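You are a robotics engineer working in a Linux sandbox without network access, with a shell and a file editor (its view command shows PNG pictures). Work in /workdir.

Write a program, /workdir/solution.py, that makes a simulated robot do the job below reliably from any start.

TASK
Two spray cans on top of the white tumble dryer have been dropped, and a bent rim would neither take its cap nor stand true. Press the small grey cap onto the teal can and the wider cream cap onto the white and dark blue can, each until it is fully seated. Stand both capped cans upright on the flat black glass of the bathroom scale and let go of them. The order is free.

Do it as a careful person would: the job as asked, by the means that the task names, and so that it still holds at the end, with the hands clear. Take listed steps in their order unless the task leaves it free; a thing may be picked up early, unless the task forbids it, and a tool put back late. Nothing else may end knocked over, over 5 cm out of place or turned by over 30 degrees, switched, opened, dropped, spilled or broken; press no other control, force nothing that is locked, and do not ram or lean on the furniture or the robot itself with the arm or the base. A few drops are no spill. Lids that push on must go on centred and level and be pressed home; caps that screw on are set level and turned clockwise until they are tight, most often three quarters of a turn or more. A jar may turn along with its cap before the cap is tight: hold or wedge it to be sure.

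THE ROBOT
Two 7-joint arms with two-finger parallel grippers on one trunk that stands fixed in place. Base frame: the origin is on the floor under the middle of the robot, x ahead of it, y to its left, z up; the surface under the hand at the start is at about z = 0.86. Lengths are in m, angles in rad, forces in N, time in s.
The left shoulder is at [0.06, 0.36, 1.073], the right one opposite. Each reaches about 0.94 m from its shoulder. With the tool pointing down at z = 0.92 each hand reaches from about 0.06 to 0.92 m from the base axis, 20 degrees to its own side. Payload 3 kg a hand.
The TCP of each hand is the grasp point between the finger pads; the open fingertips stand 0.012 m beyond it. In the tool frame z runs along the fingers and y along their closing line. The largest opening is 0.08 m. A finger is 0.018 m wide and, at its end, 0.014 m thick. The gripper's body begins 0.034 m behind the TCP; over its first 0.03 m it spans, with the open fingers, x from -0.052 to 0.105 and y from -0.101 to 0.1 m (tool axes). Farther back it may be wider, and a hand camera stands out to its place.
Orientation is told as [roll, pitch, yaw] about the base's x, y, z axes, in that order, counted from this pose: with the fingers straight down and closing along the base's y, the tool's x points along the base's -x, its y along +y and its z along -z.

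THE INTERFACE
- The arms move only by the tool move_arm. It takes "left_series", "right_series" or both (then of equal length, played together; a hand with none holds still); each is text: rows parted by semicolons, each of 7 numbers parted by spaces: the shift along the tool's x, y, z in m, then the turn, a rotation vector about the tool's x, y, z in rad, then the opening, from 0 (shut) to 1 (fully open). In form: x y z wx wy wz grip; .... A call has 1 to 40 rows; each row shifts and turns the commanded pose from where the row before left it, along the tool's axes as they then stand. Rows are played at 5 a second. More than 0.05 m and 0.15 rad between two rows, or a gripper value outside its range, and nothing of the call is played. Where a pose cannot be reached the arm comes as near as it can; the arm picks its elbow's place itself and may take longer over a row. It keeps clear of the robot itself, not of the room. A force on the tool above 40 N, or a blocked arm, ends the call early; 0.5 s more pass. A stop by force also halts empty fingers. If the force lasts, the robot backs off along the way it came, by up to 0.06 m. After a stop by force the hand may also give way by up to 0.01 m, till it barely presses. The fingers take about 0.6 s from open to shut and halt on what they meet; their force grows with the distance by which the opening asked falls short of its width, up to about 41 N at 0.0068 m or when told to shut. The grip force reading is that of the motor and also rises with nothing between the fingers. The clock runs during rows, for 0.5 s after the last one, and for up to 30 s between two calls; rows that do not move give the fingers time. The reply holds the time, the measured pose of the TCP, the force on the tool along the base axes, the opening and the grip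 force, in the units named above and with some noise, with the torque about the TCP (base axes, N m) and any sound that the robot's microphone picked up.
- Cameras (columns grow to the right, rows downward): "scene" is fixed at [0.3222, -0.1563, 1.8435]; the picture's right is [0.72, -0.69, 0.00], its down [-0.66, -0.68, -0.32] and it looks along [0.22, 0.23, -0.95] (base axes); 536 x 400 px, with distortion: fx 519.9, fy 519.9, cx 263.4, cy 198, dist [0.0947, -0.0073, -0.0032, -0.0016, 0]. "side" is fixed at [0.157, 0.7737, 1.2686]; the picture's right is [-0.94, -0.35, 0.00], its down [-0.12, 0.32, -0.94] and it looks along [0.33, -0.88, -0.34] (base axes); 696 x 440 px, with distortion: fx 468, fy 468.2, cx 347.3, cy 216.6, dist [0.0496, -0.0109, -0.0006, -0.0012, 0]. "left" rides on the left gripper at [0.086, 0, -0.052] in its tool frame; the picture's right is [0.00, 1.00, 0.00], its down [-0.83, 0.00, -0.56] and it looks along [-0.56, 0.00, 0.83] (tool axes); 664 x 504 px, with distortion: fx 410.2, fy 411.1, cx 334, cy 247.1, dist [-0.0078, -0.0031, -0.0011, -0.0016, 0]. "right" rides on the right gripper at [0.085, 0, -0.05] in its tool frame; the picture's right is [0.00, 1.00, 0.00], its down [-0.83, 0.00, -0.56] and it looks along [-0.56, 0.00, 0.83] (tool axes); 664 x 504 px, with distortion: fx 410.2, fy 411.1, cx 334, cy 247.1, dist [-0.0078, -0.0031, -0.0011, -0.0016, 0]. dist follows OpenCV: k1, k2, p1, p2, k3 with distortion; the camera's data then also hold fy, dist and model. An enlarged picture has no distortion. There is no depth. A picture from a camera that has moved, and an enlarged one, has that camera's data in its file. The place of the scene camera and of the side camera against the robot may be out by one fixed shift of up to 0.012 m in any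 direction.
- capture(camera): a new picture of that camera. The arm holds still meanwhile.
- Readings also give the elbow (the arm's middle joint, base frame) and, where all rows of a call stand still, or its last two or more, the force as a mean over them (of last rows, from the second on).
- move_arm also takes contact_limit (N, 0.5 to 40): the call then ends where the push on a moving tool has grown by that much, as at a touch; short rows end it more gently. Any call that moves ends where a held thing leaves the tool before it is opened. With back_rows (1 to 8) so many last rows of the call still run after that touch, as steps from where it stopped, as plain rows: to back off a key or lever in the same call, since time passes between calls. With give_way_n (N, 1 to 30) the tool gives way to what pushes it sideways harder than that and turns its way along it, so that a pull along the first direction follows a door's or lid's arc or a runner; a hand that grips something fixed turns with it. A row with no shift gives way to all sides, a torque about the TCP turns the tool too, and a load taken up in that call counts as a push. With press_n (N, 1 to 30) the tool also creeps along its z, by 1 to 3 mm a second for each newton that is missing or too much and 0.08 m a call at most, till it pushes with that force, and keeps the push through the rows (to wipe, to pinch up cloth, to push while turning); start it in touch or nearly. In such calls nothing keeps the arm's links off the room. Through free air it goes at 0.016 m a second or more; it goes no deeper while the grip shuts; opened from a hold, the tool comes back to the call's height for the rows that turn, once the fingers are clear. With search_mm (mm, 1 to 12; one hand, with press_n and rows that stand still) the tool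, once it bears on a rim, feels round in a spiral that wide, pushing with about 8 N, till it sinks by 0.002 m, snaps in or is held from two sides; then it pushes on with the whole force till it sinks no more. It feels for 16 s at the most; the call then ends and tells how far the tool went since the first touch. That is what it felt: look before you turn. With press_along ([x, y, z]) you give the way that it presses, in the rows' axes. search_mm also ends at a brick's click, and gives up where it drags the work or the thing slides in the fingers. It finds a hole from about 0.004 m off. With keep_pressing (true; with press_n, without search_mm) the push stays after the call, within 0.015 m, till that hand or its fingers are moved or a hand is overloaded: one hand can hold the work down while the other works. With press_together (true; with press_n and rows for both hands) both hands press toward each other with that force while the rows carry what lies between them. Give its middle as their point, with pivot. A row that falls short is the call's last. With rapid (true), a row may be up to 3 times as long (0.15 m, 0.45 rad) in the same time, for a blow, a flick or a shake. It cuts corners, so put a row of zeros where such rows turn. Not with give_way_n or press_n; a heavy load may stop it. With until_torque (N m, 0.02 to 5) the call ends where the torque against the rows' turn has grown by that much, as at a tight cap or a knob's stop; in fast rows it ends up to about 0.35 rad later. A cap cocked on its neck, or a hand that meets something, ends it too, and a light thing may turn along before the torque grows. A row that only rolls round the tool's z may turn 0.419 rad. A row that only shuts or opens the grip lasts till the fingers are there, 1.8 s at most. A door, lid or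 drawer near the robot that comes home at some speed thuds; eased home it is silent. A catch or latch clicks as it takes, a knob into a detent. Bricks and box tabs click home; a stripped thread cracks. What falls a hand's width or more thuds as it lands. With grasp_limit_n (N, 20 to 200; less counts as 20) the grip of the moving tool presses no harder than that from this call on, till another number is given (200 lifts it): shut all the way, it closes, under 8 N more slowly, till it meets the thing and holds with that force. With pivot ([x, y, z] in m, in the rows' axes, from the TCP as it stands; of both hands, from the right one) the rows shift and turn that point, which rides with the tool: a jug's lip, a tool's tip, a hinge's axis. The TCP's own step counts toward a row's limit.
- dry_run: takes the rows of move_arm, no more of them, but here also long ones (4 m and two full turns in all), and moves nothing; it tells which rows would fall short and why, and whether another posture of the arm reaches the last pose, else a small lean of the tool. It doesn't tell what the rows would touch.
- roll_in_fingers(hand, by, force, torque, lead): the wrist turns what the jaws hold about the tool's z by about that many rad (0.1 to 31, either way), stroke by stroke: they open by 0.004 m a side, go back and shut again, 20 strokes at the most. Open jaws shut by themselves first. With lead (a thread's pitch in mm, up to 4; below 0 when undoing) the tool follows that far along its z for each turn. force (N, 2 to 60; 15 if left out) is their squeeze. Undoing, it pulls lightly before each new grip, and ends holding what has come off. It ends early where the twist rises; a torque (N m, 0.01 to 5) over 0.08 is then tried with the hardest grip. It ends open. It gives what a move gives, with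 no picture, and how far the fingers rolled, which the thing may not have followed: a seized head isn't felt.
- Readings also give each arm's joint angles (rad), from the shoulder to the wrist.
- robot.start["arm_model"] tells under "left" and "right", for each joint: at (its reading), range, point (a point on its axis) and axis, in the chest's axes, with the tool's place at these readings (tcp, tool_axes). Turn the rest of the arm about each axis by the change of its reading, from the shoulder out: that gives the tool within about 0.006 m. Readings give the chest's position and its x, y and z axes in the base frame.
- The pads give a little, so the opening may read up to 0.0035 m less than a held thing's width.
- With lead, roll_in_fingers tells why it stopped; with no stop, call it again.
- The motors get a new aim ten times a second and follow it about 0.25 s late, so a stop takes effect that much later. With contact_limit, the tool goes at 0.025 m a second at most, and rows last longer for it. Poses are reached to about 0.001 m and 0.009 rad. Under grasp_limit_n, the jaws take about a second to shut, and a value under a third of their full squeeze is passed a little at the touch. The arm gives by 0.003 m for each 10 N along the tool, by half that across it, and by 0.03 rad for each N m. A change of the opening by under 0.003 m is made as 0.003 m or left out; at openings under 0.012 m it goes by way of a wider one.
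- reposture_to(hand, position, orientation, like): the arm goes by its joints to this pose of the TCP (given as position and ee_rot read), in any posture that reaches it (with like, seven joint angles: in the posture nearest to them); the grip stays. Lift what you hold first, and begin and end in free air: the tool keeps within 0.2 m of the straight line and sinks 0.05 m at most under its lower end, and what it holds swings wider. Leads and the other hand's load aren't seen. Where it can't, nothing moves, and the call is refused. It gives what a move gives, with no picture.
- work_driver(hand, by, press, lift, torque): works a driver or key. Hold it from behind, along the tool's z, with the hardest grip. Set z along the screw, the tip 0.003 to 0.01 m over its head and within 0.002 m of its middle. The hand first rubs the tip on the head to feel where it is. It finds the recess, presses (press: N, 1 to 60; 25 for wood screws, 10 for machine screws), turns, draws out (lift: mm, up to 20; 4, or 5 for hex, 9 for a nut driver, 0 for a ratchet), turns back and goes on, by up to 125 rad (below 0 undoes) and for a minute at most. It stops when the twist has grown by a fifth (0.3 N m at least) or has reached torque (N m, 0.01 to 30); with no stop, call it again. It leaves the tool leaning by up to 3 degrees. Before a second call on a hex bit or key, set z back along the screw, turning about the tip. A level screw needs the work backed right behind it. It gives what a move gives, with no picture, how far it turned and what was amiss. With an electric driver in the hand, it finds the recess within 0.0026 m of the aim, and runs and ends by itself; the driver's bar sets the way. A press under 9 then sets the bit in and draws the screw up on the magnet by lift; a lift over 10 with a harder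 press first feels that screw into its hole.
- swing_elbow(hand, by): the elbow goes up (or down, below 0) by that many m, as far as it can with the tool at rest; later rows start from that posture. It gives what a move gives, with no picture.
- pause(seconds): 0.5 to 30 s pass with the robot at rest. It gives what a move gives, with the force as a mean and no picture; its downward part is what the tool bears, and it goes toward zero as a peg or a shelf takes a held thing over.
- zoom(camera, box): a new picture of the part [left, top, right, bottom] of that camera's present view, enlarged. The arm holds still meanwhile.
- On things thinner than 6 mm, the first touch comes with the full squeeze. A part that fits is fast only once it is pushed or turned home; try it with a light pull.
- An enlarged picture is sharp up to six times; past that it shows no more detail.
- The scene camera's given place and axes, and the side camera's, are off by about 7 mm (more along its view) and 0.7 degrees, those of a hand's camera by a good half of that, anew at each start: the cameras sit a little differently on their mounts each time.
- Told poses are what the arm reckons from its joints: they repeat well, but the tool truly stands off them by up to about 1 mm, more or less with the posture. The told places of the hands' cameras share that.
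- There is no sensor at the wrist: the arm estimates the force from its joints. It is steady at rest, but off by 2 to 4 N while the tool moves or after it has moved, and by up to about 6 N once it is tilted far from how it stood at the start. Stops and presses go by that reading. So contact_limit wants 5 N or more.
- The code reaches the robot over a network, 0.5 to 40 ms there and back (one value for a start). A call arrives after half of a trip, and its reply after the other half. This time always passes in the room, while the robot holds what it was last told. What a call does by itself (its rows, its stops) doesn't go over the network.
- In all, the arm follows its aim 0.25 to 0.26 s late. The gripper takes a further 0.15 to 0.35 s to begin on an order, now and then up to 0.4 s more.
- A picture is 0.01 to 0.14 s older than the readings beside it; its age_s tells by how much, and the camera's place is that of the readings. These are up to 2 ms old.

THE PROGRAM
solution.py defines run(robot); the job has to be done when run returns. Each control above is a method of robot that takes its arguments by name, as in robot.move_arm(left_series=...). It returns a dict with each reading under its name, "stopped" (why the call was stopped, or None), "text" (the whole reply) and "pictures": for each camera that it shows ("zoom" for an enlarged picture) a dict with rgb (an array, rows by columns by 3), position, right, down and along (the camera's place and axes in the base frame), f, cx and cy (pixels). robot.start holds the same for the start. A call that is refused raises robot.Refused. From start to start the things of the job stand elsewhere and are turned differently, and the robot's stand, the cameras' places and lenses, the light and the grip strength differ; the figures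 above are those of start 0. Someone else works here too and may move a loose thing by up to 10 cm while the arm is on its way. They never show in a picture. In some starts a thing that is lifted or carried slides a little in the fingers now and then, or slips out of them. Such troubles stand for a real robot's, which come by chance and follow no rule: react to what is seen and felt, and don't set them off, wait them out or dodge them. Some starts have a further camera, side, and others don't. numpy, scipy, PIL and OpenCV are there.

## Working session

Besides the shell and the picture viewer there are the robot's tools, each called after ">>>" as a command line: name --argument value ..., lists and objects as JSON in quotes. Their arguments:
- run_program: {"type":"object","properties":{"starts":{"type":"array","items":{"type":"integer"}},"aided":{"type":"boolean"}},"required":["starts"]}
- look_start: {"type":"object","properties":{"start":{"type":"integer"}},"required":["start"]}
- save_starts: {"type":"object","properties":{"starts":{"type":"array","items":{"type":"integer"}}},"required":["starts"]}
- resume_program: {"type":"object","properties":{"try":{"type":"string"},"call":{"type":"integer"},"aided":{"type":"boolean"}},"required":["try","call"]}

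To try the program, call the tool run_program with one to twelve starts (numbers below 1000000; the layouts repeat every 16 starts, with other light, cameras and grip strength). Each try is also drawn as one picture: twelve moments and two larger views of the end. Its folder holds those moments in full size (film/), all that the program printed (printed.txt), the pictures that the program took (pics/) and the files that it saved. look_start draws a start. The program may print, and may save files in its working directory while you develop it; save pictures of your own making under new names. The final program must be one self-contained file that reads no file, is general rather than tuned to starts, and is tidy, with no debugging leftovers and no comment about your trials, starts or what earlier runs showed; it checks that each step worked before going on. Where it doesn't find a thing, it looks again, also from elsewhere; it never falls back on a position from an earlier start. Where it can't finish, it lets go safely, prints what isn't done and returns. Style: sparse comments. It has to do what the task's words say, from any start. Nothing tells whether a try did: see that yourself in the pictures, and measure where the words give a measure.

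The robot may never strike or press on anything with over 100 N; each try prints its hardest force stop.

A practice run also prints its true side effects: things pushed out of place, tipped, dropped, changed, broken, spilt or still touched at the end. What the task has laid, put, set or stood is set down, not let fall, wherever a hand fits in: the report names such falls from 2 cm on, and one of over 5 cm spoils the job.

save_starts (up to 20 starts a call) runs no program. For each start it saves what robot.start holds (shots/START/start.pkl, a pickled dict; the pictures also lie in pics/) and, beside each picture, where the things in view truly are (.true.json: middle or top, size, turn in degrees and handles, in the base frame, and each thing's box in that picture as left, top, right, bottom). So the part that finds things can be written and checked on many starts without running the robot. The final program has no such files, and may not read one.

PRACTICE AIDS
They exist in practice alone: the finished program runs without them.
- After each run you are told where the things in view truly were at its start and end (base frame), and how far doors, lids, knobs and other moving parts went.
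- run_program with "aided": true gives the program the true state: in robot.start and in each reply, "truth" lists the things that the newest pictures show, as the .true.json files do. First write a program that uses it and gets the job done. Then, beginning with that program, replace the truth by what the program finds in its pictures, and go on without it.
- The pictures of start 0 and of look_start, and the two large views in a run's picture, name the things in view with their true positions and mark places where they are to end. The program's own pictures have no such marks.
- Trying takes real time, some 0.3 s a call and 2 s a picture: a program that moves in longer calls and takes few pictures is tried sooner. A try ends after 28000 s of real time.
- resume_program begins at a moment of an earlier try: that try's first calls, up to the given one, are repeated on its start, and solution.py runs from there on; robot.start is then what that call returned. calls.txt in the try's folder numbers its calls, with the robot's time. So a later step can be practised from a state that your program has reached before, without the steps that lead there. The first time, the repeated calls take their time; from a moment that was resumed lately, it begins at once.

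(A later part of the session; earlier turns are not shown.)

```bash
cd /workdir && tail -48 runs/025_start381/trace.txt | cut -c1-260
```

```text
67 cap/press r 121.2 [0.4865, -0.0127, 1.0481] [0.0, -0.0, 1.22] F [-1.6, -2.1, 14.1] g 0.0371 40.0 
68 cap/press r 122.7 [0.4863, -0.0123, 1.0473] [-0.0, -0.0, 1.22] F [-1.5, -3.1, 19.4] g 0.0371 40.0 ['heard: snap']
69 cap/let_go/fingers r 124.6 [0.4864, -0.0124, 1.0473] [-0.0, -0.0, 1.22] F [0.3, -0.4, 0.8] g 0.0621 0.0 
70 cap/let_go/rise/move r 126.4 [0.4866, -0.0122, 1.0925] [0.01, 0.0, 1.22] F [-0.2, -1.6, 1.2] g 0.0621 0.0 
    CHECK teal can [0.486, -0.013, 0.95] e[0.2, -0.5, 9.5] t0
    NEXT_STEP ('teal can', 'left', 0, [0.486, -0.013, 1.038, -0.739, 0.0], [0.65, 0.16, 1.062, -0.607, 0.0], np.float64(0.5))
73 park/move r 131.1 [0.3291, -0.4005, 1.2996] [-0.0, -0.35, 0.85] F [0.3, -0.9, -0.5] g 0.0621 0.0 
74 take/travel/move l 135.7 [0.4877, -0.0129, 1.0962] [0.0, 0.0, -0.74] F [-1.4, 0.4, -0.8] g 0.0795 0.1 
    CHECK teal can [0.486, -0.012, 0.95] e[0.0, 0.5, 9.5] t0
77 take/move l 137.6 [0.4859, -0.0126, 1.0751] [-0.0, -0.0, -0.74] F [0.8, -0.9, 1.4] g 0.0795 0.0 
78 take/feel l 140.1 [0.4862, -0.0129, 1.0389] [-0.0, -0.0, -0.74] F [-1.0, 0.3, 0.0] g 0.0795 0.0 
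79 _run_code/take/fingers l 141.4 [0.4861, -0.0128, 1.0389] [-0.0, -0.0, -0.74] F [-1.0, 0.2, -0.1] g 0.038 40.0 
80 take/rise/move l 143.2 [0.4853, -0.0123, 1.0582] [-0.0, -0.0, -0.74] F [0.2, 0.0, -2.6] g 0.038 39.9 
    HELD ('teal can [0.487, -0.012, 0.969] e[0.7, -0.1, 9.8] t0', 'd', [-2.8, 2.8, -0.0], 'tip', -0.015)
82 shift/move l 145.8 [0.5262, 0.03, 1.0579] [0.0, 0.0, -0.7] F [0.0, -2.1, -3.4] g 0.038 40.4 
    HELD ('teal can [0.528, 0.031, 0.969] e[0.8, -0.2, 9.5] t0', 'd', [-2.8, 2.8, -0.0], 'tip', -0.015)
84 shift/move l 148.5 [0.5636, 0.069, 1.0815] [0.0, 0.0, -0.67] F [-0.4, -1.6, 1.0] g 0.0 31.2 ['stopped in row 7 (left hand): the held thing left the tool; the commanded pose is now the ']
Setback: stopped in row 7 (left hand): the held thing left the tool; the commanded pose is now the measured one
85 _run_module_as_main/_run_code/recover/wait r 150.0 [0.3291, -0.4004, 1.2995] [-0.0, -0.35, 0.85] F [-1.0, -1.5, -1.2] g 0.0621 0.0 
86 recover/park/move l 154.5 [0.3292, 0.56, 1.3] [0.0, -0.35, -0.85] F [-1.0, -1.6, 0.5] g 0.0795 0.1 
    SURVEY ('missing', [], [0.725, 0.239, 0.874], ['teal can [0.564, 0.061, 0.95] e[6.1, -2.6, 9.5] t0', 'blue can [0.765, 0.157, 0.972] e[5.5, -3.3, 0.5] t0'])
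    NEXT_STEP ('teal can', 'left', 0, [0.564, 0.061, 1.038, -0.555, 0.0], [0.65, 0.16, 1.062, -0.087, 0.0], np.float64(0.4))
89 take/travel/move l 161.0 [0.5639, 0.0608, 1.0986] [-0.0, 0.0, -0.56] F [-0.2, -0.8, 0.9] g 0.0795 0.1 
    CHECK teal can [0.558, 0.064, 0.95] e[-0.5, -0.2, 9.5] t0
92 take/move l 162.8 [0.5573, 0.0635, 1.0747] [-0.0, -0.0, -0.56] F [0.3, 0.0, -1.3] g 0.0795 0.0 
93 take/feel l 165.4 [0.5573, 0.0635, 1.0381] [-0.0, 0.0, -0.56] F [-1.0, -1.1, 1.8] g 0.0795 0.0 
94 _run_code/take/fingers l 166.9 [0.5574, 0.0634, 1.0384] [-0.0, -0.0, -0.56] F [-1.1, -1.1, 2.0] g 0.0374 40.2 
95 take/rise/move l 168.6 [0.5573, 0.064, 1.0579] [-0.0, -0.0, -0.56] F [0.9, -1.0, -2.5] g 0.0374 40.0 
    HELD ('teal can [0.558, 0.063, 0.969] e[0.1, -0.7, 9.0] t0', 'd', [-2.8, 0.0, -0.0], 'tip', -0.015)
97 shift/move l 171.1 [0.5714, 0.0776, 1.0815] [0.0, 0.0, -0.49] F [0.3, 0.0, -2.9] g 0.0374 39.7 
    HELD ('teal can [0.572, 0.077, 0.993] e[0.2, -0.8, 9.6] t0', 'd', [-2.8, 0.0, -0.0], 'tip', -0.015)
99 shift/move l 173.1 [0.5972, 0.1049, 1.0816] [0.0, 0.0, -0.36] F [-0.2, 0.0, -0.4] g 0.0374 40.1 
    HELD ('teal can [0.598, 0.105, 0.993] e[0.9, -0.3, 10.5] t0', 'd', [-2.8, 0.0, -0.8], 'tip', -0.015)
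101 shift/move l 175.3 [0.6233, 0.1314, 1.0821] [0.0, 0.0, -0.22] F [-1.9, -3.4, 3.8] g 0.038 39.7 
    HELD ('teal can [0.621, 0.127, 0.975] e[0.8, -1.2, 9.6] t3', 'd', [1.0, -10.4, 18.5], 'tip', -0.0)
103 shift/move l 177.7 [0.65, 0.1595, 1.0998] [0.01, 0.0, -0.08] F [-1.1, -0.8, -1.1] g 0.038 40.6 
    HELD ('teal can [0.648, 0.155, 0.992] e[1.0, -1.0, 10.3] t2', 'd', [0.0, 0.0, 0.0], 'tip', 0.0)
    CHECK None
107 shift/set_down/feel l 182.5 [0.6496, 0.1599, 1.082] [0.0, 0.0, -0.09] F [1.7, -2.2, 0.4] g 0.038 39.6 ['stopped in row 16 (left hand): the force on the tool changed by as much as was asked; the ']
108 shift/set_down/let_go/fingers l 183.6 [0.6496, 0.1599, 1.082] [0.0, 0.0, -0.09] F [2.1, -2.1, 0.5] g 0.078 0.0 
109 shift/set_down/let_go/rise/move l 185.3 [0.6496, 0.16, 1.1376] [0.0, 0.0, -0.09] F [1.2, -1.1, -0.5] g 0.078 0.0 
    CHECK teal can [0.644, 0.152, 0.974] e[-0.4, -0.6, 9.5] t0
    NEXT_STEP None
112 _run_module_as_main/_run_code/recover/wait r 187.3 [0.3291, -0.4004, 1.2995] [-0.0, -0.35, 0.85] F [0.3, -1.7, -0.3] g 0.0621 0.1 
113 recover/park/move l 191.8 [0.3299, 0.5598, 1.2991] [0.0, -0.35, -0.85] F [0.8, -2.0, 0.9] g 0.078 0.0 
    SURVEY ('missing', [], [0.725, 0.239, 0.874], ['teal can [0.65, 0.152, 0.974] e[5.6, -0.6, 9.5] t0', 'blue can [0.768, 0.157, 0.972] e[8.5, -3.3, 0.5] t0'])
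    NEXT_STEP None
cpu 27 s
```

```bash
cd /workdir && cat src/plan.py
```

```text
from collections import namedtuple
from world import *

# A grip's angle is the hand's lean when the held thing stands upright.
STANDING_GRIPS = np.radians([0, 15, -15, -25, -35, -45, -55])
FALLEN_GRIPS = np.radians([25, 35, 45, 55, 70, -65, -75, 90, -90, 115, -110, 130, 145, -150, -165])
GRIPS = np.r_[STANDING_GRIPS, FALLEN_GRIPS]
PALM = 0.0295
NARROW, ROOMY = 0.006, 0.035
CARRY_GAP = 0.019
NO_WAY = 100.0
# The elbow's angle where the arm is stretched out, and the least that a plan may use.
STRETCHED, BENT = 0.47, 0.7

Hold = namedtuple("Hold", "name foot axis")
Step = namedtuple("Step", "cost name hand grip pick put goal")


def grip_height(world, name, grip):
    """How far from its foot a thing is taken, so that the palm stays off it; nan where it cannot be."""
    sin, cos = np.abs(np.sin(grip)), np.maximum(np.abs(np.cos(grip)), 1e-3)
    if name in CAP_OF and name not in world.capped:
        height = np.max([h - (PALM - r * sin) / cos for h, r in SHAPES[name][1:]], 0)
        height = np.maximum(height, SHOULDER[name] - 0.02)
        return np.where((height < SHOULDER[name] + 0.003) & (np.abs(grip) < 1.6), height, np.nan)
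    cap = CAP_OF.get(name, name)
    depth = np.clip((PALM - radius_of(cap) * sin) / cos, 0.009, 0.4 * height_of(cap) if cap == name else 0.025)
    return np.where(np.cos(grip) > -0.01, world.height(name) - depth, depth if cap == name else np.nan)


def hold_of(world, name, grip):
    axis = np.array([-np.sin(grip), 0, -np.cos(grip)])
    return Hold(name, -grip_height(world, name, grip) * axis, axis)


def held_place(hold, position, axes):
    return Place(position + axes @ hold.foot, axes @ hold.axis)


def load_balls(world, hold):
    across = np.cross(hold.axis, (0, 1, 0))
    ring = [np.cos(a) * across + np.sin(a) * np.array([0, 1, 0]) for a in np.arange(10) * np.pi / 5] + [np.zeros(3)]
    levels = np.linspace(0.004, world.height(hold.name) - 0.004, 2 if hold.name in CAN_OF else 5)
    return np.array([(*(hold.foot + h * hold.axis + (radius_of(hold.name) - 0.003) * d), 0.004)
                     for h in levels for d in ring])


def path_length(path):
    step = np.diff(path, axis=-2)
    return np.linalg.norm(step[..., :3], axis=-1) + 0.12 * np.linalg.norm(step[..., 3:], axis=-1)


def resample(corners, count):
    corners = np.array(corners)
    run = np.r_[0, np.cumsum(path_length(corners) + 1e-9)]
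    marks = np.linspace(0, run[-1], count)
    return np.stack([np.interp(marks, run, corners[:, k]) for k in range(5)], 1)


class Planner:
    """Finds grips, places and paths that both arms can do without touching anything."""

    def __init__(self, start):
        self.arms = {hand: Arm(start, hand) for hand in HANDS}
        self.park = {"right": np.array([0.33, -0.40, 1.30, 0.85, 0.35]),
                     "left": np.array([0.33, 0.56, 1.30, -0.85, 0.35])}
        self.hub = {"right": np.array([0.44, -0.14, 1.20, 0.5, 0.0]),
                    "left": np.array([0.44, 0.22, 1.20, -0.35, 0.0])}
        self.posture, self.parked = {}, {}
        for hand, arm in self.arms.items():
            self.posture[hand] = self.follow(hand, arm.at, start_pose(start, hand), self.hub[hand][None])[0][0]
            q = self.follow(hand, self.posture[hand], self.hub[hand], self.park[hand][None])[0]
            balls, radii = self.body(hand, q, self.park[hand][None], hand_balls()[::3] + (0, 0, 0, 0.015))
            self.parked[hand] = balls[0], radii
        self.known, self.failed = {}, []
        self.random = np.random.default_rng(0)

    def follow(self, hand, q, start, goals):
        q = np.tile(q, (len(goals), 1))
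        for share in np.linspace(0, 1, 10)[1:]:
            q, miss = self.arms[hand].solve(q, start + share * (goals - start), 8 if share == 1 else 1)
        return q, miss

    def body(self, hand, q, poses, tool):
        arm = self.arms[hand]
        carried = poses[:, None, :3] + tool[:, :3] @ tool_axes(poses).transpose(0, 2, 1)
        return np.concatenate([arm.balls(q), carried], 1), np.r_[arm.radius, tool[:, 3]]

    def fixed_gap(self, world, hand, balls, radii):
        """Room between the body and the furniture or the parked arm; the arm's links count as thicker."""
        links = len(self.arms[hand].radius)
        gap = world.room_gap(balls, radii).min(1)
        centres, sizes = self.parked[HANDS[hand == "right"]]
        some = np.r_[:links, links:len(radii):4]
        flat = balls[:, some]
        apart = (flat ** 2).sum(-1)[..., None] + (centres ** 2).sum(-1) - 2 * flat @ centres.T
        return np.minimum(gap, (np.sqrt(np.maximum(apart, 0)) - sizes - radii[some, None]).min((1, 2)) - 0.02)

    def strain(self, hand, q):
        arm = self.arms[hand]
        spare = np.minimum(q - arm.low, arm.high - q).min(1)
        return 4 * np.maximum(0, 0.3 - spare) + 1.5 * np.maximum(0, 0.95 - q[:, 3]) + 0.3 * np.abs(q[:, 4])

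    def ways(self, world, name, place, grips):
        """Every pose of either hand that holds the thing at that place and that the room allows."""
        key = (name, name in world.capped, len(grips), *np.round(place.foot / 0.004), *np.round(place.axis, 1),
               *np.round(world.scale.top / 0.01))
            self.known[key] = {hand: self.hand_ways(world, hand, name, place, grips) for hand in HANDS}

    def hand_ways(self, world, hand, name, place, grips):
        arm = self.arms[hand]
        bearing = np.arctan2(*(place.foot - arm.shoulder)[1::-1])
        if place.lying:
            yaws = np.arctan2(place.axis[1], place.axis[0]) + np.pi * np.arange(-2, 3)
        else:
            yaws = bearing - arm.side * np.arange(-1.8, 4.0, 0.26)
        yaw, index = [a.ravel() for a in np.meshgrid(yaws, np.arange(len(grips)))]
        pitch = np.arctan2(heading(yaw) @ place.axis, place.axis[2])
        lean = (grips[index] - pitch + np.pi) % (2 * np.pi) - np.pi
        poses = np.c_[place.foot + grip_height(world, name, grips[index])[:, None] * place.axis, yaw, lean]
        wrist = poses[:, :3] - 0.207 * tool_axes(poses)[..., 2]
        keep = (np.abs(lean) < 1.6) & (np.linalg.norm(wrist - arm.shoulder, axis=1) < 0.79)
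        keep &= np.abs(-arm.side * (yaw - bearing) - 1.0) < 3.2
        poses, index = poses[keep], index[keep]
        q, miss = self.follow(hand, self.posture[hand], self.hub[hand], poses)
        keep = (miss < 0.001) & (np.minimum(q - arm.low, arm.high - q).min(1) > 0.08) & (q[:, 3] > BENT + 0.04)
        poses, index, q = poses[keep], index[keep], q[keep]
        balls, radii = self.body(hand, q, poses, np.r_[hand_balls(), finger_balls(opening_for(name))])
        raised = poses + (0, 0, 0.06, 0, 0)
        q_up, miss = arm.solve(q, raised, 5)
        gap = np.minimum(self.fixed_gap(world, hand, balls, radii),
                         self.fixed_gap(world, hand, *self.body(hand, q_up, raised, hand_balls())))
        cost = self.strain(hand, q) + 2 * np.maximum(0, 0.85 - q_up[:, 3]) + 0.8 * np.abs(poses[:, 4]) ** 1.5
        cost += 0.06 * np.abs(poses[:, 3] - bearing) + 0.3 * np.abs(q[:, 2] - self.posture[hand][2])
        keep = (gap > NARROW) & (miss < 0.001) & (q_up[:, 3] > BENT + 0.02)
        return index[keep], poses[keep], balls[keep], radii, gap[keep], cost[keep]

    def rated(self, world, name, place, grips):
        """For each hand and grip: the poses at that place, with their costs, cheapest first."""
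        result = {}
        for hand, (index, poses, balls, radii, gap, cost) in self.ways(world, name, place, grips).items():
            if len(index):
                gap = np.minimum(gap, (world.things_distance(balls, (name, *world.under(name, place))) - radii).min(1))
                cost = cost + 5 * np.maximum(0, 1 - gap / ROOMY) ** 2
                cost += [self.shunned(name, hand, pose) for pose in poses]
                for k in np.argsort(cost):
                    if gap[k] > NARROW:
                        result.setdefault((hand, index[k]), []).append((cost[k], poses[k]))
        return result

    def shunned(self, name, hand, pose):
        """The cost of a pose that is like one of a step that failed."""
        return sum(0.6 for step in self.failed for other in (step.pick, step.put)
                   if (step.name, step.hand) == (name, hand) and (np.abs(pose - other) < (0.03, 0.03, 0.03, 0.4, 0.2)).all())

    def transfers(self, world, name, goals):
        """Ways to take a thing to one of the goals (a place and its own cost), cheapest first."""
        here = world.places[name]
        fallen = not (here.upright and all(goal.upright for goal, _ in goals))
        grips = GRIPS if fallen or (name in CAP_OF and name not in world.capped) else STANDING_GRIPS
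        picks = self.rated(world, name, here, grips)
        steps = []
        for goal, extra in goals if picks else ():
            for (hand, k), puts in self.rated(world, name, goal, grips).items():
                for first, pick in picks.get((hand, k), [])[:3]:
                    for second, put in puts[:3]:
                        cost = first + second + extra + 0.15 * abs(put[3] - pick[3])
                        steps.append(Step(cost, name, hand, grips[k], pick, put, goal))
        return sorted(steps, key=lambda step: step.cost)

    def free(self, world, name, place):
        middle = place.at(np.linspace(0, world.height(name), 5)[:, None])
        return world.things_distance(middle, (name,)).min() - radius_of(name)

    def goals(self, world, name, here):
        """Where the job wants a thing: a cap on its can, a capped can on the glass."""
        if name in CAN_OF:
            can = world.places.get(CAN_OF[name])
            return [(Place(can.at(SEAT[CAN_OF[name]])), 0)] if can and can.upright else []
        places = [Place(world.scale.point(x, y)) for x in (-0.075, -0.02, 0.035) for y in (-0.08, 0, 0.08)]
        return [(place, 1.5 * np.linalg.norm(place.foot - here.foot)) for place in places
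                if name in world.capped and self.free(world, name, place) > 0.04]

    def spots(self, world, name, here):
        """Free places on the dryer for a thing, stood up or turned if it has fallen."""
        goals = []
        for x in (-0.19, -0.1, -0.01, 0.08):
            for y in (-0.21, -0.12, -0.03, 0.08, 0.2):
                foot = world.dryer.point(x, y)
                places = [Place(foot) if here.axis[2] > -0.5 else Place(foot + height_of(name) * UP, -UP)]
                if not here.upright and name in CAN_OF:
                    dip = 0.35 * (here.axis[2] < -0.5)
                    for axis in heading(0.6 + np.arange(6) * np.pi / 3) * np.cos(dip) - np.sin(dip) * UP:
                        top = foot + radius_of(name) * np.cos(dip) * UP + axis * (1, 1, 0) * height_of(name) / 2
                        places.append(Place(top - height_of(name) * axis, axis))
                if world.off_scale(foot) > 0.06:
                    goals += [(p, np.linalg.norm(foot - here.foot) + 20 * max(0, 0.1 - self.free(world, name, p))
                               + 1.5 * p.lying) for p in places if self.free(world, name, p) > 0.04]
        return goals

    def deliveries(self, world, name):
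        return self.transfers(world, name, self.goals(world, name, world.places[name])) if name in world.places else []

    def progress(self, world, can, deep):
        """The next steps for one can, each with the cost of finishing that can and, if deep, the other."""
        if can not in world.places or world.finished(can):
            return []
        steps = []
        if can not in world.capped:
            steps = self.deliveries(world, CAP_OF[can])
            if not steps:
                return []
            world = world.after_capping(can)
            if world.finished(can):
                return steps
        moves = self.deliveries(world, can)
        other = [name for name in CAP_OF if name != can and not world.finished(name)]
        if deep and other:
            later = {}
            for move in moves:
                if id(move.goal) not in later:
                    after = self.progress(world.after(can, move.goal), other[0], False)
                    later[id(move.goal)] = min(after[0].cost, 20) if after else 20
            moves = sorted((m._replace(cost=m.cost + later[id(m.goal)]) for m in moves), key=lambda m: m.cost)
        if not steps:
            return moves
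        return [step._replace(cost=step.cost + (moves[0].cost if moves else 30)) for step in steps]

    def choices(self, world):
        """Steps that get the job on, best first; then steps that make room for it."""
        yield from sorted((s for can in CAP_OF for s in self.progress(world, can, True)), key=lambda s: s.cost)[:60]
        steps = []
        for name in world.places:
            if world.finished(name):
                continue
            options, gain = self.transfers(world, name, self.spots(world, name, world.places[name])), {}
            for step in options:
                if id(step.goal) not in gain and len(gain) < 8:
                    after = world.after(name, step.goal)
                    gain[id(step.goal)] = min([NO_WAY] + [
                        s.cost for can in CAP_OF for s in self.progress(after, can, False)[:1]])
            steps += [s._replace(cost=s.cost + gain[id(s.goal)] + 3 * (name in CAP_OF)) for s in options
                      if gain.get(id(s.goal), NO_WAY) < NO_WAY]
        yield from sorted(steps, key=lambda s: s.cost)[:60]

    def route(self, world, hand, q, candidates, hold=None, opening=0.08, skip=(), count=40):
        """The best of the candidate paths with the joints at its end, or None."""
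        paths = np.array([resample(corners, count) for corners in candidates])
        tool = np.r_[hand_balls(), finger_balls(opening)]
        if hold:
            tool, skip = np.r_[tool, load_balls(world, hold)], (hold.name, *skip)
        q, joints, worst = np.tile(q, (len(paths), 1)), [], np.zeros(len(paths))
        for k in range(count):
            q, miss = self.arms[hand].solve(q, paths[:, k], 3)
            joints.append(q)
            worst = np.maximum(worst, miss * (k > 0))
        joints = np.stack(joints, 1)
        balls, radii = self.body(hand, joints.reshape(-1, 7), paths.reshape(-1, 5), tool)
        gap = np.minimum(self.fixed_gap(world, hand, balls, radii), (world.things_distance(balls, skip) - radii).min(1))
        gap = gap.reshape(len(paths), count)
        cost = path_length(paths).sum(1) + 3 * (np.maximum(0, 1 - gap / ROOMY) ** 2).mean(1)
        cost += np.maximum(0, 1 - gap.min(1) / ROOMY) ** 2 + 0.3 * self.strain(hand, q)
        cost[(worst > 0.003) | (gap.min(1) < np.minimum(NARROW - 0.002, gap[:, 0] - 0.001))] = NO_WAY
        cost[joints[..., 3].min(1) < np.minimum(BENT, joints[:, 0, 3] - 0.005)] = NO_WAY
        best = np.argmin(cost)
        return None if cost[best] >= NO_WAY else (np.array(candidates[best]), q[best])

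    def over(self, world, hand, start, goal, varied=False):
        """Candidate paths that go up, across and down, the first and last bit plumb."""
        floor, hub = world.dryer.top[2], self.hub[hand]

        def lifted(pose, height):
            return shifted(pose, max(0, floor + height - pose[2]) * UP)

        first, last = lifted(start, 0.11), lifted(goal, 0.11)
        paths = []
        for level in (0.235, 0.265, 0.31):
            up, down = lifted(start, level), lifted(goal, level)
            middle = (up + down) / 2
            paths.append([start, up, down, goal])
            paths.append([start, up, last, goal])
            paths.append([start, first, down, goal])
            paths.append([start, up, np.r_[(middle[:2] + hub[:2]) / 2, floor + level + 0.02, middle[3:]], down, goal])
            paths.append([start, up, np.r_[hub[:2], floor + level + 0.02, middle[3], 0], down, goal])
            paths.append([start, up, np.r_[hub[:2], floor + level + 0.02, goal[3], 0], down, goal])
        if varied:
            paths = []
            for _ in range(60):
                noise = self.random.normal(size=(3, 5)) * (0.04, 0.04, 0, 0.15, 0.15)
                up, down = [lifted(pose, self.random.uniform(0.11, 0.29)) for pose in (start, goal)]
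                middle = (up + down) / 2
                middle[:2] += self.random.uniform(0, 1) * (hub[:2] - middle[:2])
                middle = lifted(middle, self.random.uniform(0.2, 0.33))
                paths.append([start, first, up + noise[0], middle + noise[1], down + noise[2], last, goal])
        return paths

    def travel(self, world, hand, q, start, goal, **body):
        return (self.route(world, hand, q, self.over(world, hand, start, goal), **body)
                or self.route(world, hand, q, self.over(world, hand, start, goal, True), **body))

    def along(self, world, hold, start, goal):
        """Candidate paths that keep an upright can just above whatever is under it."""
        line = goal[:2] - start[:2]
        aside = unit(np.array([-line[1], line[0]]))
        paths = []
        for share, off in [(0.5, 0)] + [(s, o) for s in (0.1, 0.5, 0.9) for o in (-0.16, -0.1, -0.05, 0.05, 0.1, 0.16)]:
            via = start + share * (goal - start) + np.r_[off * aside, 0, 0, 0]
            path = resample([start, via, goal], 40)
            foot = path[:, :3] + tool_axes(path) @ hold.foot
            if (np.abs(world.dryer.local(foot)[5:, :2]) < DRYER_HALF - 0.02).all():
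                floor = world.dryer.top[2] + SCALE_HEIGHT * np.clip((0.07 - world.off_scale(foot)) / 0.025, 0, 1)
                path[:, 2] += floor + CARRY_GAP - foot[:, 2]
                paths.append(np.r_[[start], path])
        return paths

    def carry(self, world, hand, q, hold, start, goal):
        """A path that ends with the held thing just above its goal."""
        body = dict(hold=hold, opening=2 * radius_of(hold.name))
        if hold.name in CAP_OF and abs(goal[4] - start[4]) < 0.3:
            paths = self.along(world, hold, start, goal)
            return self.route(world, hand, q, paths, **body) if paths else None
        return self.travel(world, hand, q, start, goal, **body)

    def next_step(self, world, joints, poses):
        """The best step whose whole path is clear, from the arms' present joints and poses."""
        tried = set()
        for step in self.choices(world):
            key = (step.name, step.hand, step.grip, id(step.goal), round(step.pick[3] / 0.5), round(step.put[3] / 0.5))
            if key in tried:
                continue
            tried.add(key)
            name, hand, perch = step.name, step.hand, world.under(step.name, world.places[step.name])
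            there = self.travel(world, hand, joints[hand], poses[hand], step.pick,
                                opening=opening_for(name), skip=(name, *perch))
            if there and (perch or self.carry(world, hand, there[1], hold_of(world, name, step.grip),
                                              step.pick, hover_for(world, step))):
                return step
        return None

    def onward(self, world, step, hold, q, pose, aside):
        """A new end for a step whose thing is in the hand: its goal as things now stand, or else a free place."""
        name, here = step.name, held_place(hold, pose[:3], tool_axes(pose))
        grip = step.hand, np.argmin(np.abs(GRIPS - step.grip))
        for goals in ([] if aside else self.goals(world, name, here), self.spots(world, name, here)):
            options = [step._replace(cost=cost + extra, put=put, goal=goal) for goal, extra in goals
                       for cost, put in self.rated(world, name, goal, GRIPS).get(grip, [])[:5]]
            for option in sorted(options, key=lambda option: option.cost)[:25]:
                if self.carry(world, step.hand, q, hold, pose, hover_for(world, option)):
                    return option
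        return None


def opening_for(name):
    return min(0.08, 2 * radius_of(name) + 0.024)


def hover_for(world, step):
    if world.under(step.name, step.goal):
        can = CAN_OF[step.name]
        return shifted(step.put, (height_of(can) - SEAT[can] + 0.022) * UP)
    return shifted(step.put, CARRY_GAP * UP)


def start_pose(reading, hand):
    return np.r_[reading[hand + "_position"], reading[hand + "_ee_rot"][2], -reading[hand + "_ee_rot"][1]]
```

```bash
cd /workdir && cat src/sight.py
```

```text
import cv2
from world import *


# Each thing's rims from the foot up: height, radius, and how plainly the rim shows (-1: never).
RIMS = {
    "teal can": [(0, 0.0267, 1), (0.025, 0.0267, 1), (0.1516, 0.0267, 0), (0.166, 0.0226, 1), (0.172, 0.0178, 1),
                 (0.172, 0.0162, -1), (0.1793, 0.0162, 1), (0.1793, 0.003, -1), (0.184, 0.003, -1),
                 (0.184, 0.0067, 0), (0.1972, 0.0067, 1)],
    "blue can": [(0, 0.0266, 1), (0.16, 0.0266, 1), (0.163, 0.0266, 0), (0.176, 0.0204, 0), (0.1795, 0.016, -1),
                 (0.183, 0.016, 1), (0.183, 0.0129, 1), (0.183, 0.008, -1), (0.193, 0.008, 0.5)],
    "grey cap": [(0, 0.0188, 1), (0.0406, 0.0188, 1)],
    "cream cap": [(0, 0.0278, 1), (0.048, 0.0274, 0), (0.0503, 0.0268, 0.5)],
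}
# The least product of edge fit and tint fit at which a thing counts as seen from afar; the least close edge fit.
PLAIN = {"teal can": 0.05, "blue can": 0.025, "cream cap": 0.07, "grey cap": 0.11}
CLOSE_FIT, ENLARGED_FIT = 0.23, 0.33


def blur(image, sigma):
    return cv2.GaussianBlur(image, (0, 0), sigma)


def ramp(value, low, high):
    return np.clip((value - low) / (high - low), 0, 1).astype(np.float32)


class View:
    """One picture, freed of its lens's distortion, with the edges and tints that it shows."""

    def __init__(self, picture):
        self.position = np.array(picture["position"], float)
        self.axes = np.array([picture["right"], picture["down"], picture["along"]], float).T
        self.focal = np.array([picture["f"], picture.get("fy", picture["f"])], float)
        self.centre = np.array([picture["cx"], picture["cy"]], float)
        self.rgb = picture["rgb"].astype(np.float32)
        self.size = self.rgb.shape[1::-1]
        if np.any(picture.get("dist", 0)):
            lens = np.r_[np.c_[np.diag(self.focal), self.centre], [[0, 0, 1]]]
            maps = cv2.initUndistortRectifyMap(lens, np.array(picture["dist"], float), None, lens, self.size, cv2.CV_32FC1)
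            self.rgb = cv2.remap(self.rgb, *maps, cv2.INTER_CUBIC, borderMode=cv2.BORDER_REPLICATE).clip(0, 255)
        self.open = self.range = np.full(self.rgb.shape[:2], 9, np.float32)
        self.ridges = {0: self.find_ridges()}
        self.smooth = blur(self.rgb, 1.0) + 10
        self.light = np.log(self.smooth.mean(2) / np.percentile(self.smooth.mean(2), 85)).astype(np.float32)
        self.white = ramp(self.light, -1.3, -0.6)
        self.likeness, self.glare = {}, 0

    def find_ridges(self):
        """Sharp edges as vectors of twice their angle, of much the same length whatever the contrast."""
        red, green, blue = cv2.split(self.rgb)
        colour = blur(cv2.merge([(red + green + blue) / 3, 1.2 * (red - green), 1.2 * (green - blue)]), 1.0)
        gx, gy = cv2.Sobel(colour, -1, 1, 0, scale=1 / 8), cv2.Sobel(colour, -1, 0, 1, scale=1 / 8)
        xx, yy, xy = (gx * gx).sum(2), (gy * gy).sum(2), (gx * gy).sum(2)
        size = np.sqrt(xx + yy)
        around = blur(size, 3)
        weight = np.maximum(size - around, 0) / (around + 0.5) / (xx + yy + 1e-6)
        return cv2.merge([weight * (yy - xx), -2 * weight * xy])

    def balance(self, points):
        """Rates each pixel's likeness to each thing, by its tint against the white top that holds the points."""
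        pixels = self.project(points)
        pixels = pixels[self.sees(points, pixels)]
        if len(pixels) < 150:
            return
        self.glare = (self.sample(self.rgb, pixels).min(1) > 240).mean()
        tint = -np.diff(np.log(self.smooth), axis=2)
        light = self.light - np.percentile(self.sample(self.light, pixels), 70)
        terms = np.c_[np.ones(len(pixels)), self.sample(light.astype(np.float32), pixels)]
        tints = self.sample(tint, pixels)
        cast = np.array([np.median(tints, 0), (0, 0)])
        for _ in range(6):
            weight = (terms[:, 1] > -1) / (1 + (np.linalg.norm(tints - terms @ cast, axis=1) / 0.02) ** 2)
            cast = np.linalg.solve(terms.T * weight @ terms + np.diag([1e-6, 0.002 * weight.sum()]), terms.T * weight @ tints)
        red, yellow = np.moveaxis(tint - cast[0] - light.clip(-1, 0.3)[..., None] * cast[1], 2, 0)
        pale = ramp(np.hypot(red, yellow), 0.25, 0.17)
        self.likeness = {
            "teal can": ramp(-red, 0.2, 0.4) * ramp(yellow - 0.6 * red, 0, 0.12),
            "blue can": ramp(-yellow, 0.2, 0.45) * ramp(-red, 0.1, 0.25),
            "cream cap": pale * ramp(yellow - red, 0.01, 0.04) * ramp(yellow, 0.015, 0.05) * ramp(light, -1.1, -0.7),
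            "grey cap": pale * ramp(-red - yellow, 0.025, 0.07) * ramp(light, -1.0, -0.7),
            "grey on black": pale * ramp(light, -1.4, -1.1) * ramp(light, -0.1, -0.3)}

    def project(self, points):
        local = (points - self.position) @ self.axes
        return local[..., :2] / np.maximum(local[..., 2:], 1e-3) * self.focal + self.centre

    def sample(self, image, pixels):
        flat = pixels.astype(np.float32).reshape(-1, 2).clip(-9, 9999)
        padded = np.zeros((-(-len(flat) // 1000) * 1000, 2), np.float32)
        padded[:len(flat)] = flat
        values = cv2.remap(image, padded.reshape(-1, 1000, 2), None, cv2.INTER_LINEAR)
        return values.reshape(len(padded), -1)[:len(flat)].reshape(pixels.shape[:-1] + image.shape[2:])

    def distance(self, points):
        return (points - self.position) @ self.axes[:, 2]

    def behind(self, solids):
        """The range of sight that the robot and these solids (each as its corners) leave."""
        sight = self.open.copy()
        for solid in sorted(solids, key=lambda solid: -self.distance(solid).mean()):
            solid = solid[self.distance(solid) > 0.01]
            if len(solid) > 2:
                hull = cv2.convexHull(self.project(solid).clip(-5000, 5000).astype(np.int32))
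                cv2.fillConvexPoly(sight, hull, float(self.distance(solid).mean()))
        return np.minimum(sight, self.open)

    def sees(self, points, pixels):
        return self.sample(self.range, pixels) > np.maximum(self.distance(points), 0.01)

    def read(self, image, points):
        pixels = self.project(points)
        return self.sample(image, pixels), self.sees(points, pixels)

    def match(self, points, tangents, slack):
        """How well an edge runs through each point, give or take the slack, and whether it is in sight."""
        pixels = self.project(points)
        way = unit(self.project(points + 1e-4 * tangents) - pixels)
        width = slack * self.focal[0] / max(0.05, self.distance(points).mean())
        level = 0 if width < 0.8 else round(2 * np.log2(width)) + 1
        if level not in self.ridges:
            sigma = 2 ** ((level - 1) / 2)
            self.ridges[level] = blur(self.ridges[0], sigma) * np.float32(np.hypot(1, sigma / 1.2))
        ridge = self.sample(self.ridges[level], pixels)
        fit = ridge[..., 0] * (way[..., 0] ** 2 - way[..., 1] ** 2) + ridge[..., 1] * 2 * way[..., 0] * way[..., 1]
        return np.tanh(fit), self.sees(points, pixels)


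def lines(ends, count):
    """Points and tangents along line segments."""
    ends = np.array(ends, float)
    first, run = ends[..., :1, :], ends[..., 1:, :] - ends[..., :1, :]
    points = first + run * ((np.arange(count) + 0.5) / count)[:, None]
    shape = (*ends.shape[:-3], -1, 3)
    return points.reshape(shape), np.broadcast_to(unit(run), points.shape).reshape(shape)


def grid(*spans):
    """All combinations of offsets, each given as (reach, step)."""
    axes = [np.arange(-round(reach / step), round(reach / step) + 1) * step for reach, step in spans]
    return np.stack(np.meshgrid(*axes, indexing="ij"), -1).reshape(-1, len(spans))


def search(score, start, *stages):
    """Coarse to fine search; each stage is a list of (reach, step), the first step setting the slack."""
    best = np.array(start, float)
    for spans in stages:
        trials = best + grid(*spans)
        scores = np.concatenate([score(trials[k:k + 1500], 0.6 * spans[0][1]) for k in range(0, len(trials), 1500)])
        best = trials[np.argmax(scores)]
    return best, scores.max()


def pooled(samples, weights=1):
    """The mean of (values, in sight) pairs; what is out of sight counts a little against it."""
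    total = sum((value * seen * weights).sum(-1) for value, seen in samples)
    count = sum((0.85 * seen * weights + 0.15 * weights).sum(-1) for _, seen in samples)
    return total / (count + 1e-9)


def agreement(views, points, tangents, slack, weights=1):
    return pooled([view.match(points, tangents, slack) for view in views], weights)


def shade(views, points):
    return pooled([view.read(view.white, points) for view in views])


# The edges of one open finger that its hand's camera sees, in the tool frame.
FINGER_EDGES = np.array([
    [(0.009, 0.053, 0.01), (0.009, 0.039, 0.01)], [(0.009, 0.0492, 0.009), (0.009, 0.0492, -0.004)],
    [(0.009, 0.0541, 0.009), (0.009, 0.0541, -0.004)], [(0.009, 0.0482, -0.005), (-0.009, 0.0482, -0.005)],
    [(-0.009, 0.048, -0.0049), (-0.009, 0.041, -0.0049)], [(-0.009, 0.0401, -0.004), (-0.009, 0.0401, 0.001)]])


def find_mount(picture, position, axes):
    """How a hand's camera truly sits on the tool, from a picture of the open fingers."""
    view = View(picture)
    place, look = view.position, view.axes = (view.position - position) @ axes, axes.T @ view.axes
    points, tangents = lines(np.r_[FINGER_EDGES, FINGER_EDGES * (1, -1, 1)], 8)

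    def score(trials, slack):
        rays = points - place - trials[:, None, :3] @ look.T
        return agreement([view], place + rays - np.cross(trials[:, None, 3:] * look[:, 2], rays), tangents, slack)

    best, quality = search(score, np.zeros(4), [(0.0108, 0.0012)] * 2 + [(0.02, 0.002), (0, 1)],
                           [(0.002, 0.0005)] * 3 + [(0.016, 0.008)], [(0.0006, 0.00015)] * 3 + [(0.006, 0.002)])
    return (place + look @ best[:3], turn(best[3] * look[:, 2]) @ look) if quality > 0.3 else (place, look)


def outline(shape, foot, axis, eye, count=24):
    """The rims and side lines of a round thing as an eye sees them: points, tangents and weights."""
    height, radius, rim = np.array(shape).T
    foot, axis = np.broadcast_arrays(foot, axis)
    level = ((eye - foot) * axis).sum(-1, keepdims=True)
    toward = eye - foot - level * axis
    away = np.linalg.norm(toward, axis=-1, keepdims=True) + 1e-9
    frame = np.stack([toward / away, np.cross(axis, toward / away), axis], -2)
    rise, fall = np.diff(np.r_[0, height, height[-1]]), -np.diff(np.r_[0, radius, 0])
    # Band k, the one below rim k, faces the eye where the cosine of the way round exceeds its limit.
    limit = (np.r_[radius, 0] * rise - fall * (level - np.r_[height, height[-1]])) / (away * rise + 1e-9)
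    k, angle = [a.ravel() for a in np.meshgrid(np.flatnonzero(rim >= 0), (np.arange(count) + 0.5) * 2 * np.pi / count)]
    cos, sin = np.cos(angle), np.sin(angle)
    points = [np.c_[radius[k] * cos, radius[k] * sin, height[k]] + 0 * level[..., None]]
    tangents = [np.c_[-sin, cos, 0 * cos] + 0 * level[..., None]]
    below, above = cos > limit[..., k], cos > limit[..., k + 1]
    weights = [radius[k] * 2 * np.pi / count * np.where(below & above, rim[k], below | above)]
    steps = max(2, count // 4)
    k, share, side = [a.ravel() for a in np.meshgrid(np.flatnonzero(rise > 0.003), (np.arange(steps) + 0.5) / steps, (-1, 1))]
    cos = limit[..., k].clip(-1, 1)
    sin, out = side * np.sqrt(1 - cos ** 2), radius[k] + share * fall[k]
    points.append(np.stack([out * cos, out * sin, height[k] - share * rise[k] + 0 * cos], -1))
    tangents.append(unit(np.stack([-fall[k] * cos, -fall[k] * sin, rise[k] + 0 * cos], -1)))
    ray = unit(np.concatenate([away, 0 * away, level], -1)[..., None, :] - points[-1])
    weights.append(np.minimum(rise[k], 0.06) / steps * (sin != 0) * np.linalg.norm(np.cross(ray, tangents[-1]), axis=-1))
    points, tangents, weights = np.concatenate(points, -2), np.concatenate(tangents, -2), np.concatenate(weights, -1)
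    ray = np.concatenate([away, 0 * away, level], -1)[..., None, :] - points
    nearest = -(points * ray)[..., :2].sum(-1, keepdims=True) / (ray[..., :2] ** 2).sum(-1, keepdims=True)
    bands = np.flatnonzero(rise > 0)
    low, high = [(height[k] - points[..., 2:]) / (ray[..., 2:] + 1e-9) for k in (bands - 1, bands)]
    share = np.clip(nearest, np.minimum(low, high), np.maximum(low, high))
    passing = np.hypot(points[..., :1] + share * ray[..., :1], points[..., 1:2] + share * ray[..., 1:2])
    hidden = ((share > 1e-4) & (passing < np.minimum(radius[bands - 1], radius[bands]) - 0.0003)).any(-1)
    return foot[..., None, :] + points @ frame, tangents @ frame, weights * ~hidden


def rings(place, radius, *heights):
    across = unit(np.cross(place.axis, (0.6, 0.1, 0.8)))
    angle = np.arange(32)[:, None] * np.pi / 16
    ring = radius * (np.cos(angle) * across + np.sin(angle) * np.cross(place.axis, across))
    return np.concatenate([place.at(height) + ring for height in heights])


def solids_of(world, name, place):
    solids = []
    for radius, length in world.solids(name):
        marks = np.linspace(0, length, int(length / 0.07) + 2)
        solids += [rings(place, radius + 0.001, low, high) for low, high in zip(marks, marks[1:])]
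    return solids


def finger_solids(position, axes, gap):
    tip = [(x, y, z) for x in (-0.011, 0.011) for y, z in ((-0.003, 0.012), (0.016, 0.012), (-0.003, -0.007), (0.017, -0.007))]
    root = [(x, y, z) for x in (-0.012, 0.012) for y, z in ((0.006, -0.004), (0.018, -0.004), (0.012, -0.036), (0.034, -0.036))]
    return [position + ((np.array(part) + (0, gap / 2, 0)) * (1, side, 1)) @ axes.T for part in (tip, root) for side in (-1, 1)]


def rectangle(half):
    """Points and tangents along the edge of a level rectangle about the origin."""
    corners = np.array([(1, 1, 0), (-1, 1, 0), (-1, -1, 0), (1, -1, 0)]) * (*np.broadcast_to(half, 2), 0)
    return lines(np.stack([corners, np.roll(corners, -1, 0)], 1), 12)


def laid(trials, height, points, tangents):
    """The points and tangents, turned and shifted by each trial's (x, y, yaw)."""
    axes = turn(-trials[:, 2:] * UP)
    return np.c_[trials[:, :2], np.full(len(trials), height)][:, None] + points @ axes, tangents @ axes


def find_slab(views, half, height, dark, spans):
    """A level rectangle that is dark on white, or else white; and how well its edges show."""
    edge, along = rectangle(half)
    inner = np.r_[edge[1::3] * 0.85, edge[1::6] * 0.4]

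    def score(trials, slack):
        inside, outside = [shade(views, laid(trials, height, points, along[:1])[0]) for points in (inner, edge[1::3] * 1.17)]
        fit = agreement(views, *laid(trials, height, edge[::2], along[::2]), slack)
        return fit + (outside - inside if dark else inside)

    best, _ = search(score, (0.6, 0.1, 0), spans)
    best, quality = search(lambda trials, slack: agreement(views, *laid(trials, height, edge, along), slack),
                           best, [(0.024, 0.006)] * 2 + [(0.12, 0.02)])
    return Slab((*best[:2], height), best[2]), quality


def find_scale(views):
    return find_slab(views, SCALE_HALF, DRYER_HEIGHT + SCALE_HEIGHT, True, [(0.32, 0.02), (0.5, 0.02), (0.78, 0.13)])


def square_up(views, pivots, world):
    """Fits the dryer, the scale and each camera's turn about its pivot to all views at once."""
    slabs, edges = (world.dryer, world.scale), (rectangle(DRYER_HALF), rectangle(SCALE_HALF))

    def score(trials, slack):
        parts = [laid(trials[:, 3 * k:3 * k + 3], slabs[k].top[2], *edges[k]) for k in (0, 1)]
        points, tangents = [np.concatenate(part, 1) for part in zip(*parts)]
        total = -(trials[:, 6:] ** 2 * np.tile((150, 600), len(views))).sum(1)
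        for k, (view, pivot) in enumerate(zip(views, pivots)):
            twist = trials[:, 6 + 2 * k:8 + 2 * k] @ view.axes[:, :2].T
            facing = (np.cross(tangents, UP) * (view.position - points)).sum(-1)
            total += agreement([view], points - np.cross(twist[:, None], points - pivot), tangents, slack, facing < 0.15)
        return total

    start = np.r_[world.dryer.top[:2], world.dryer.yaw, world.scale.top[:2], world.scale.yaw, np.zeros(2 * len(views))]
    best, _ = refine(score, start, [0.006, 0.006, 0.01] * 2 + [0.005] * 2 * len(views), np.geomspace(0.01, 0.002, 24))
    world.dryer, world.scale = [Slab((*best[3 * k:3 * k + 2], slabs[k].top[2]), best[3 * k + 2]) for k in (0, 1)]
    return [turn(view.axes[:, :2] @ twist) for view, twist in zip(views, best[6:].reshape(-1, 2))]


def refine(score, start, spread, slacks):
    """Searches many linked quantities at once, by drawing trials round the best ones so far."""
    random = np.random.default_rng(0)
    best, root = np.array(start, float), np.diag(spread)
    for slack in slacks:
        steps = random.normal(size=(300, len(best))) @ root
        steps = steps[np.argsort(-score(best + steps, slack))[:30]]
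        best += steps.mean(0)
        root = np.linalg.cholesky(0.8 * steps.T @ steps / 30 + 0.2 * root.T @ root).T
    return best, score(best[None], slacks[-1])[0]


def shape_of(world, name):
    if name not in world.capped:
        return RIMS[name]
    return [rim for rim in RIMS[name] if rim[0] < SEAT[name]] + [(SEAT[name] + h, r, w) for h, r, w in RIMS[CAP_OF[name]]]


def resting(world, name, trials, stance):
    """Feet and axes of a thing that stands (1), lies (0) or is upside down (-1) at each (x, y, heading)."""
    axis = stance * UP + (stance == 0) * heading(trials[:, 2])
    middle = trials * (1, 1, 0)
    middle[:, 2] = world.base(name, middle) + (world.height(name) / 2 if stance else radius_of(name))
    return middle - axis * world.height(name) / 2, axis


def edge_fit(views, shape, feet, axes, slack, count=24):
    """How well the outline shows at each place, in the views taken together."""
    total = whole = 1e-9
    for view in views:
        points, tangents, weights = outline(shape, feet, axes, view.position, count)
        fit, seen = view.match(points, tangents, slack)
        total, whole = total + (fit * seen * weights).sum(-1), whole + ((0.85 * seen + 0.15) * weights).sum(-1)
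    return total / whole


def tint_fit(views, world, name, feet, axes):
    """How far the side that faces each view has the thing's colour."""
    heights = {"teal can": (0.04, 0.075, 0.11, 0.14), "blue can": (0.005, 0.005, 0.08, 0.14, 0.152)}.get(
        name, np.array([0.25, 0.55, 0.85]) * height_of(name))
    height, angle = [a.reshape(-1, 1) for a in np.meshgrid(heights, (-0.6, 0, 0.6))]
    samples = []
    for view in views:
        side = unit(np.cross(axes, view.position - feet))[:, None]
        points = feet[:, None] + height * axes[:, None] + 0.8 * radius_of(name) * (
            np.sin(angle) * side + np.cos(angle) * np.cross(side, axes[:, None]))
        value, seen = view.read(view.likeness[name], points)
        if name == "grey cap":
            value = np.where(world.off_scale(feet)[:, None] < 0, view.read(view.likeness["grey on black"], points)[0], value)
        samples.append((value, seen))
    return pooled(samples)


def hunt(views, world, name, stance):
    """The likeliest place of a thing on the whole dryer."""
    step = 0.006 if stance else 0.012
    trials = grid((DRYER_HALF[0], step), (DRYER_HALF[1], step), (0, 1)) @ world.dryer.axes.T + world.dryer.top * (1, 1, 0)
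    trials = np.concatenate([trials + turned * UP for turned in np.arange(1 if stance else 24) * np.pi / 12])
    feet, axes = resting(world, name, trials, stance)
    tint = tint_fit(views, world, name, feet, axes) * (world.things_distance(feet + 0.02 * axes, (name,)) > 0.01)
    likely = np.argsort(-tint)[:2500 if name in CAN_OF else 500]
    score = edge_fit(views, shape_of(world, name), feet[likely], axes[likely], 0.6 * step, 12) + 0.25 * tint[likely]
    return Place(feet[likely[np.argmax(score)]], axes[likely[np.argmax(score)]])


def fit_near(views, world, name, place, stages, lowest=0):
    """The best place of a resting thing near the given one, judged by its part above that height."""
    stance = 0 if place.lying else np.sign(place.axis[2])
    shape, height = shape_of(world, name), world.height(name)
    if lowest:
        shape = [(lowest, shape[0][1], -1)] + [rim for rim in shape if rim[0] > lowest]
    best, fit = search(lambda trials, slack: edge_fit(views, shape, *resting(world, name, trials, stance), slack),
                       (*place.at(height / 2)[:2], np.arctan2(place.axis[1], place.axis[0])),
                       *[[(reach, step)] * 2 + [(3 * reach / height * place.lying, 3 * step / height)] for reach, step in stages])
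    feet, axes = resting(world, name, best[None], stance)
    return Place(feet[0], axes[0]), fit


def spot(views, world, name, place):
    """A thing's place near the given one, how well its outline fits, and how plain it is (1: just enough)."""
    place, fit = fit_near(views, world, name, place, [(0.009, 0.003)])
    points = rings(place, radius_of(name), *np.linspace(0, world.height(name), 5))
    fit *= ramp(max(view.sees(points, view.project(points)).mean() for view in views), 0.3, 0.7)
    return place, fit, fit * tint_fit(views, world, name, place.foot[None], place.axis[None])[0] / PLAIN[name]


def openness(view, name, end):
    """From -1 for a cap's top to 1 for its open end; 0 if unclear."""
    edge, toward = rings(end, RIMS[name][0][1], 0), unit(view.position - end.foot)
    if view.sees(edge, view.project(edge)).mean() < 0.7 or not 0.3 < toward @ end.axis < 0.93:
        return 0
    along, sideways = unit(np.cross(end.axis, edge - end.foot)), view.axes[:, :2].T
    near = np.cross(along, end.axis) @ unit(toward - end.axis * (toward @ end.axis)) > 0.3
    shift, _ = search(lambda trials, slack: agreement([view], edge + (trials @ sideways)[:, None], along, slack),
                      (0, 0), [(0.0016, 0.0002)] * 2)
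    end = Place(end.foot + shift @ sideways, end.axis)
    if name == "grey cap":
        # Its wall's inner edge lies level with the open end, but shows a little deeper through the top.
        level, deeper = [agreement([view], rings(end, 0.0169, -depth), along, 0) for depth in (0, 0.0018)]
        return np.clip((level - deeper) / 0.1, -1, 1)
    # Its hollow is much darker than its wall just across the rim.
    wall, within = [view.read(view.light, rings(end, *ring)[near])[0].mean() for ring in ((0.0278, -0.001), (0.0255, 0))]
    return np.clip((wall - within - 0.37) / 0.2, -1, 1)


def study(view, world, name, middle):
    """How a cap rests near that point, how well that fits, and a vote for the way from its open end to its top."""
    height = height_of(name)
    guesses = [Place(middle - axis * height / 2, axis) for axis in (UP, heading(0), heading(np.pi / 2))]
    place, fit = max((fit_near([view], world, name, guess, [(0.015, 0.0025), (0.0024, 0.0008)]) for guess in guesses),
                     key=lambda found: found[1])
    if (view.position - place.foot) @ place.axis < 0:
        place = place.reversed(name)
    return place, fit, -openness(view, name, Place(place.at(height - 0.0004), place.axis)) * place.axis


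def fit_held(view, world, hold, position, axes, gap):
    """Where a thing sits in the fingers: it may have slid along or across its axis, or swung. Caps squeeze oval."""
    cap, shape = hold.name in CAN_OF, shape_of(world, hold.name)
    view, across = copy.copy(view), np.cross((0, 1, 0), hold.axis)
    oval = np.array([1, min(1, gap / 2 / shape[0][1]) if cap else 1, 1])
    view.position, view.axes = (view.position - position) @ axes / oval, oval[:, None] * axes.T @ view.axes

    def posed(trials):
        swing = turn(trials[:, 2:3] * (0, 1, 0) + trials[:, 3:] * across)
        foot = hold.foot + trials[:, :1] * hold.axis + trials[:, 1:2] * across
        return (swing @ foot[..., None])[..., 0], swing @ hold.axis

    def score(trials, slack):
        doubt = np.tanh(np.abs(trials) / (0.004, 0.001, 0.03, 0.03)) @ ((0.03, 0.12, 0.1, 0) if cap else [0.03] * 4)
        return edge_fit([view], shape, *posed(trials), slack) - doubt

    if cap:
        stages = ([(0.018, 0.001), (0.012, 0.001), (0.2, 0.1), (0, 1)],
                  [(0.001, 0.00025), (0.001, 0.0005), (0.075, 0.025), (0, 1)])
    else:
        stages = ([(0.021, 0.0015), (0, 1), (0.28, 0.04), (0.07, 0.035)],
                  [(0.0015, 0.00075), (0.002, 0.001), (0.03, 0.015), (0.03, 0.015)])
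    best, quality = search(score, (-0.009 if cap else -0.015, 0, 0, 0), *stages)
    foot, axis = posed(best[None])
    return hold._replace(foot=foot[0], axis=axis[0]), quality
```

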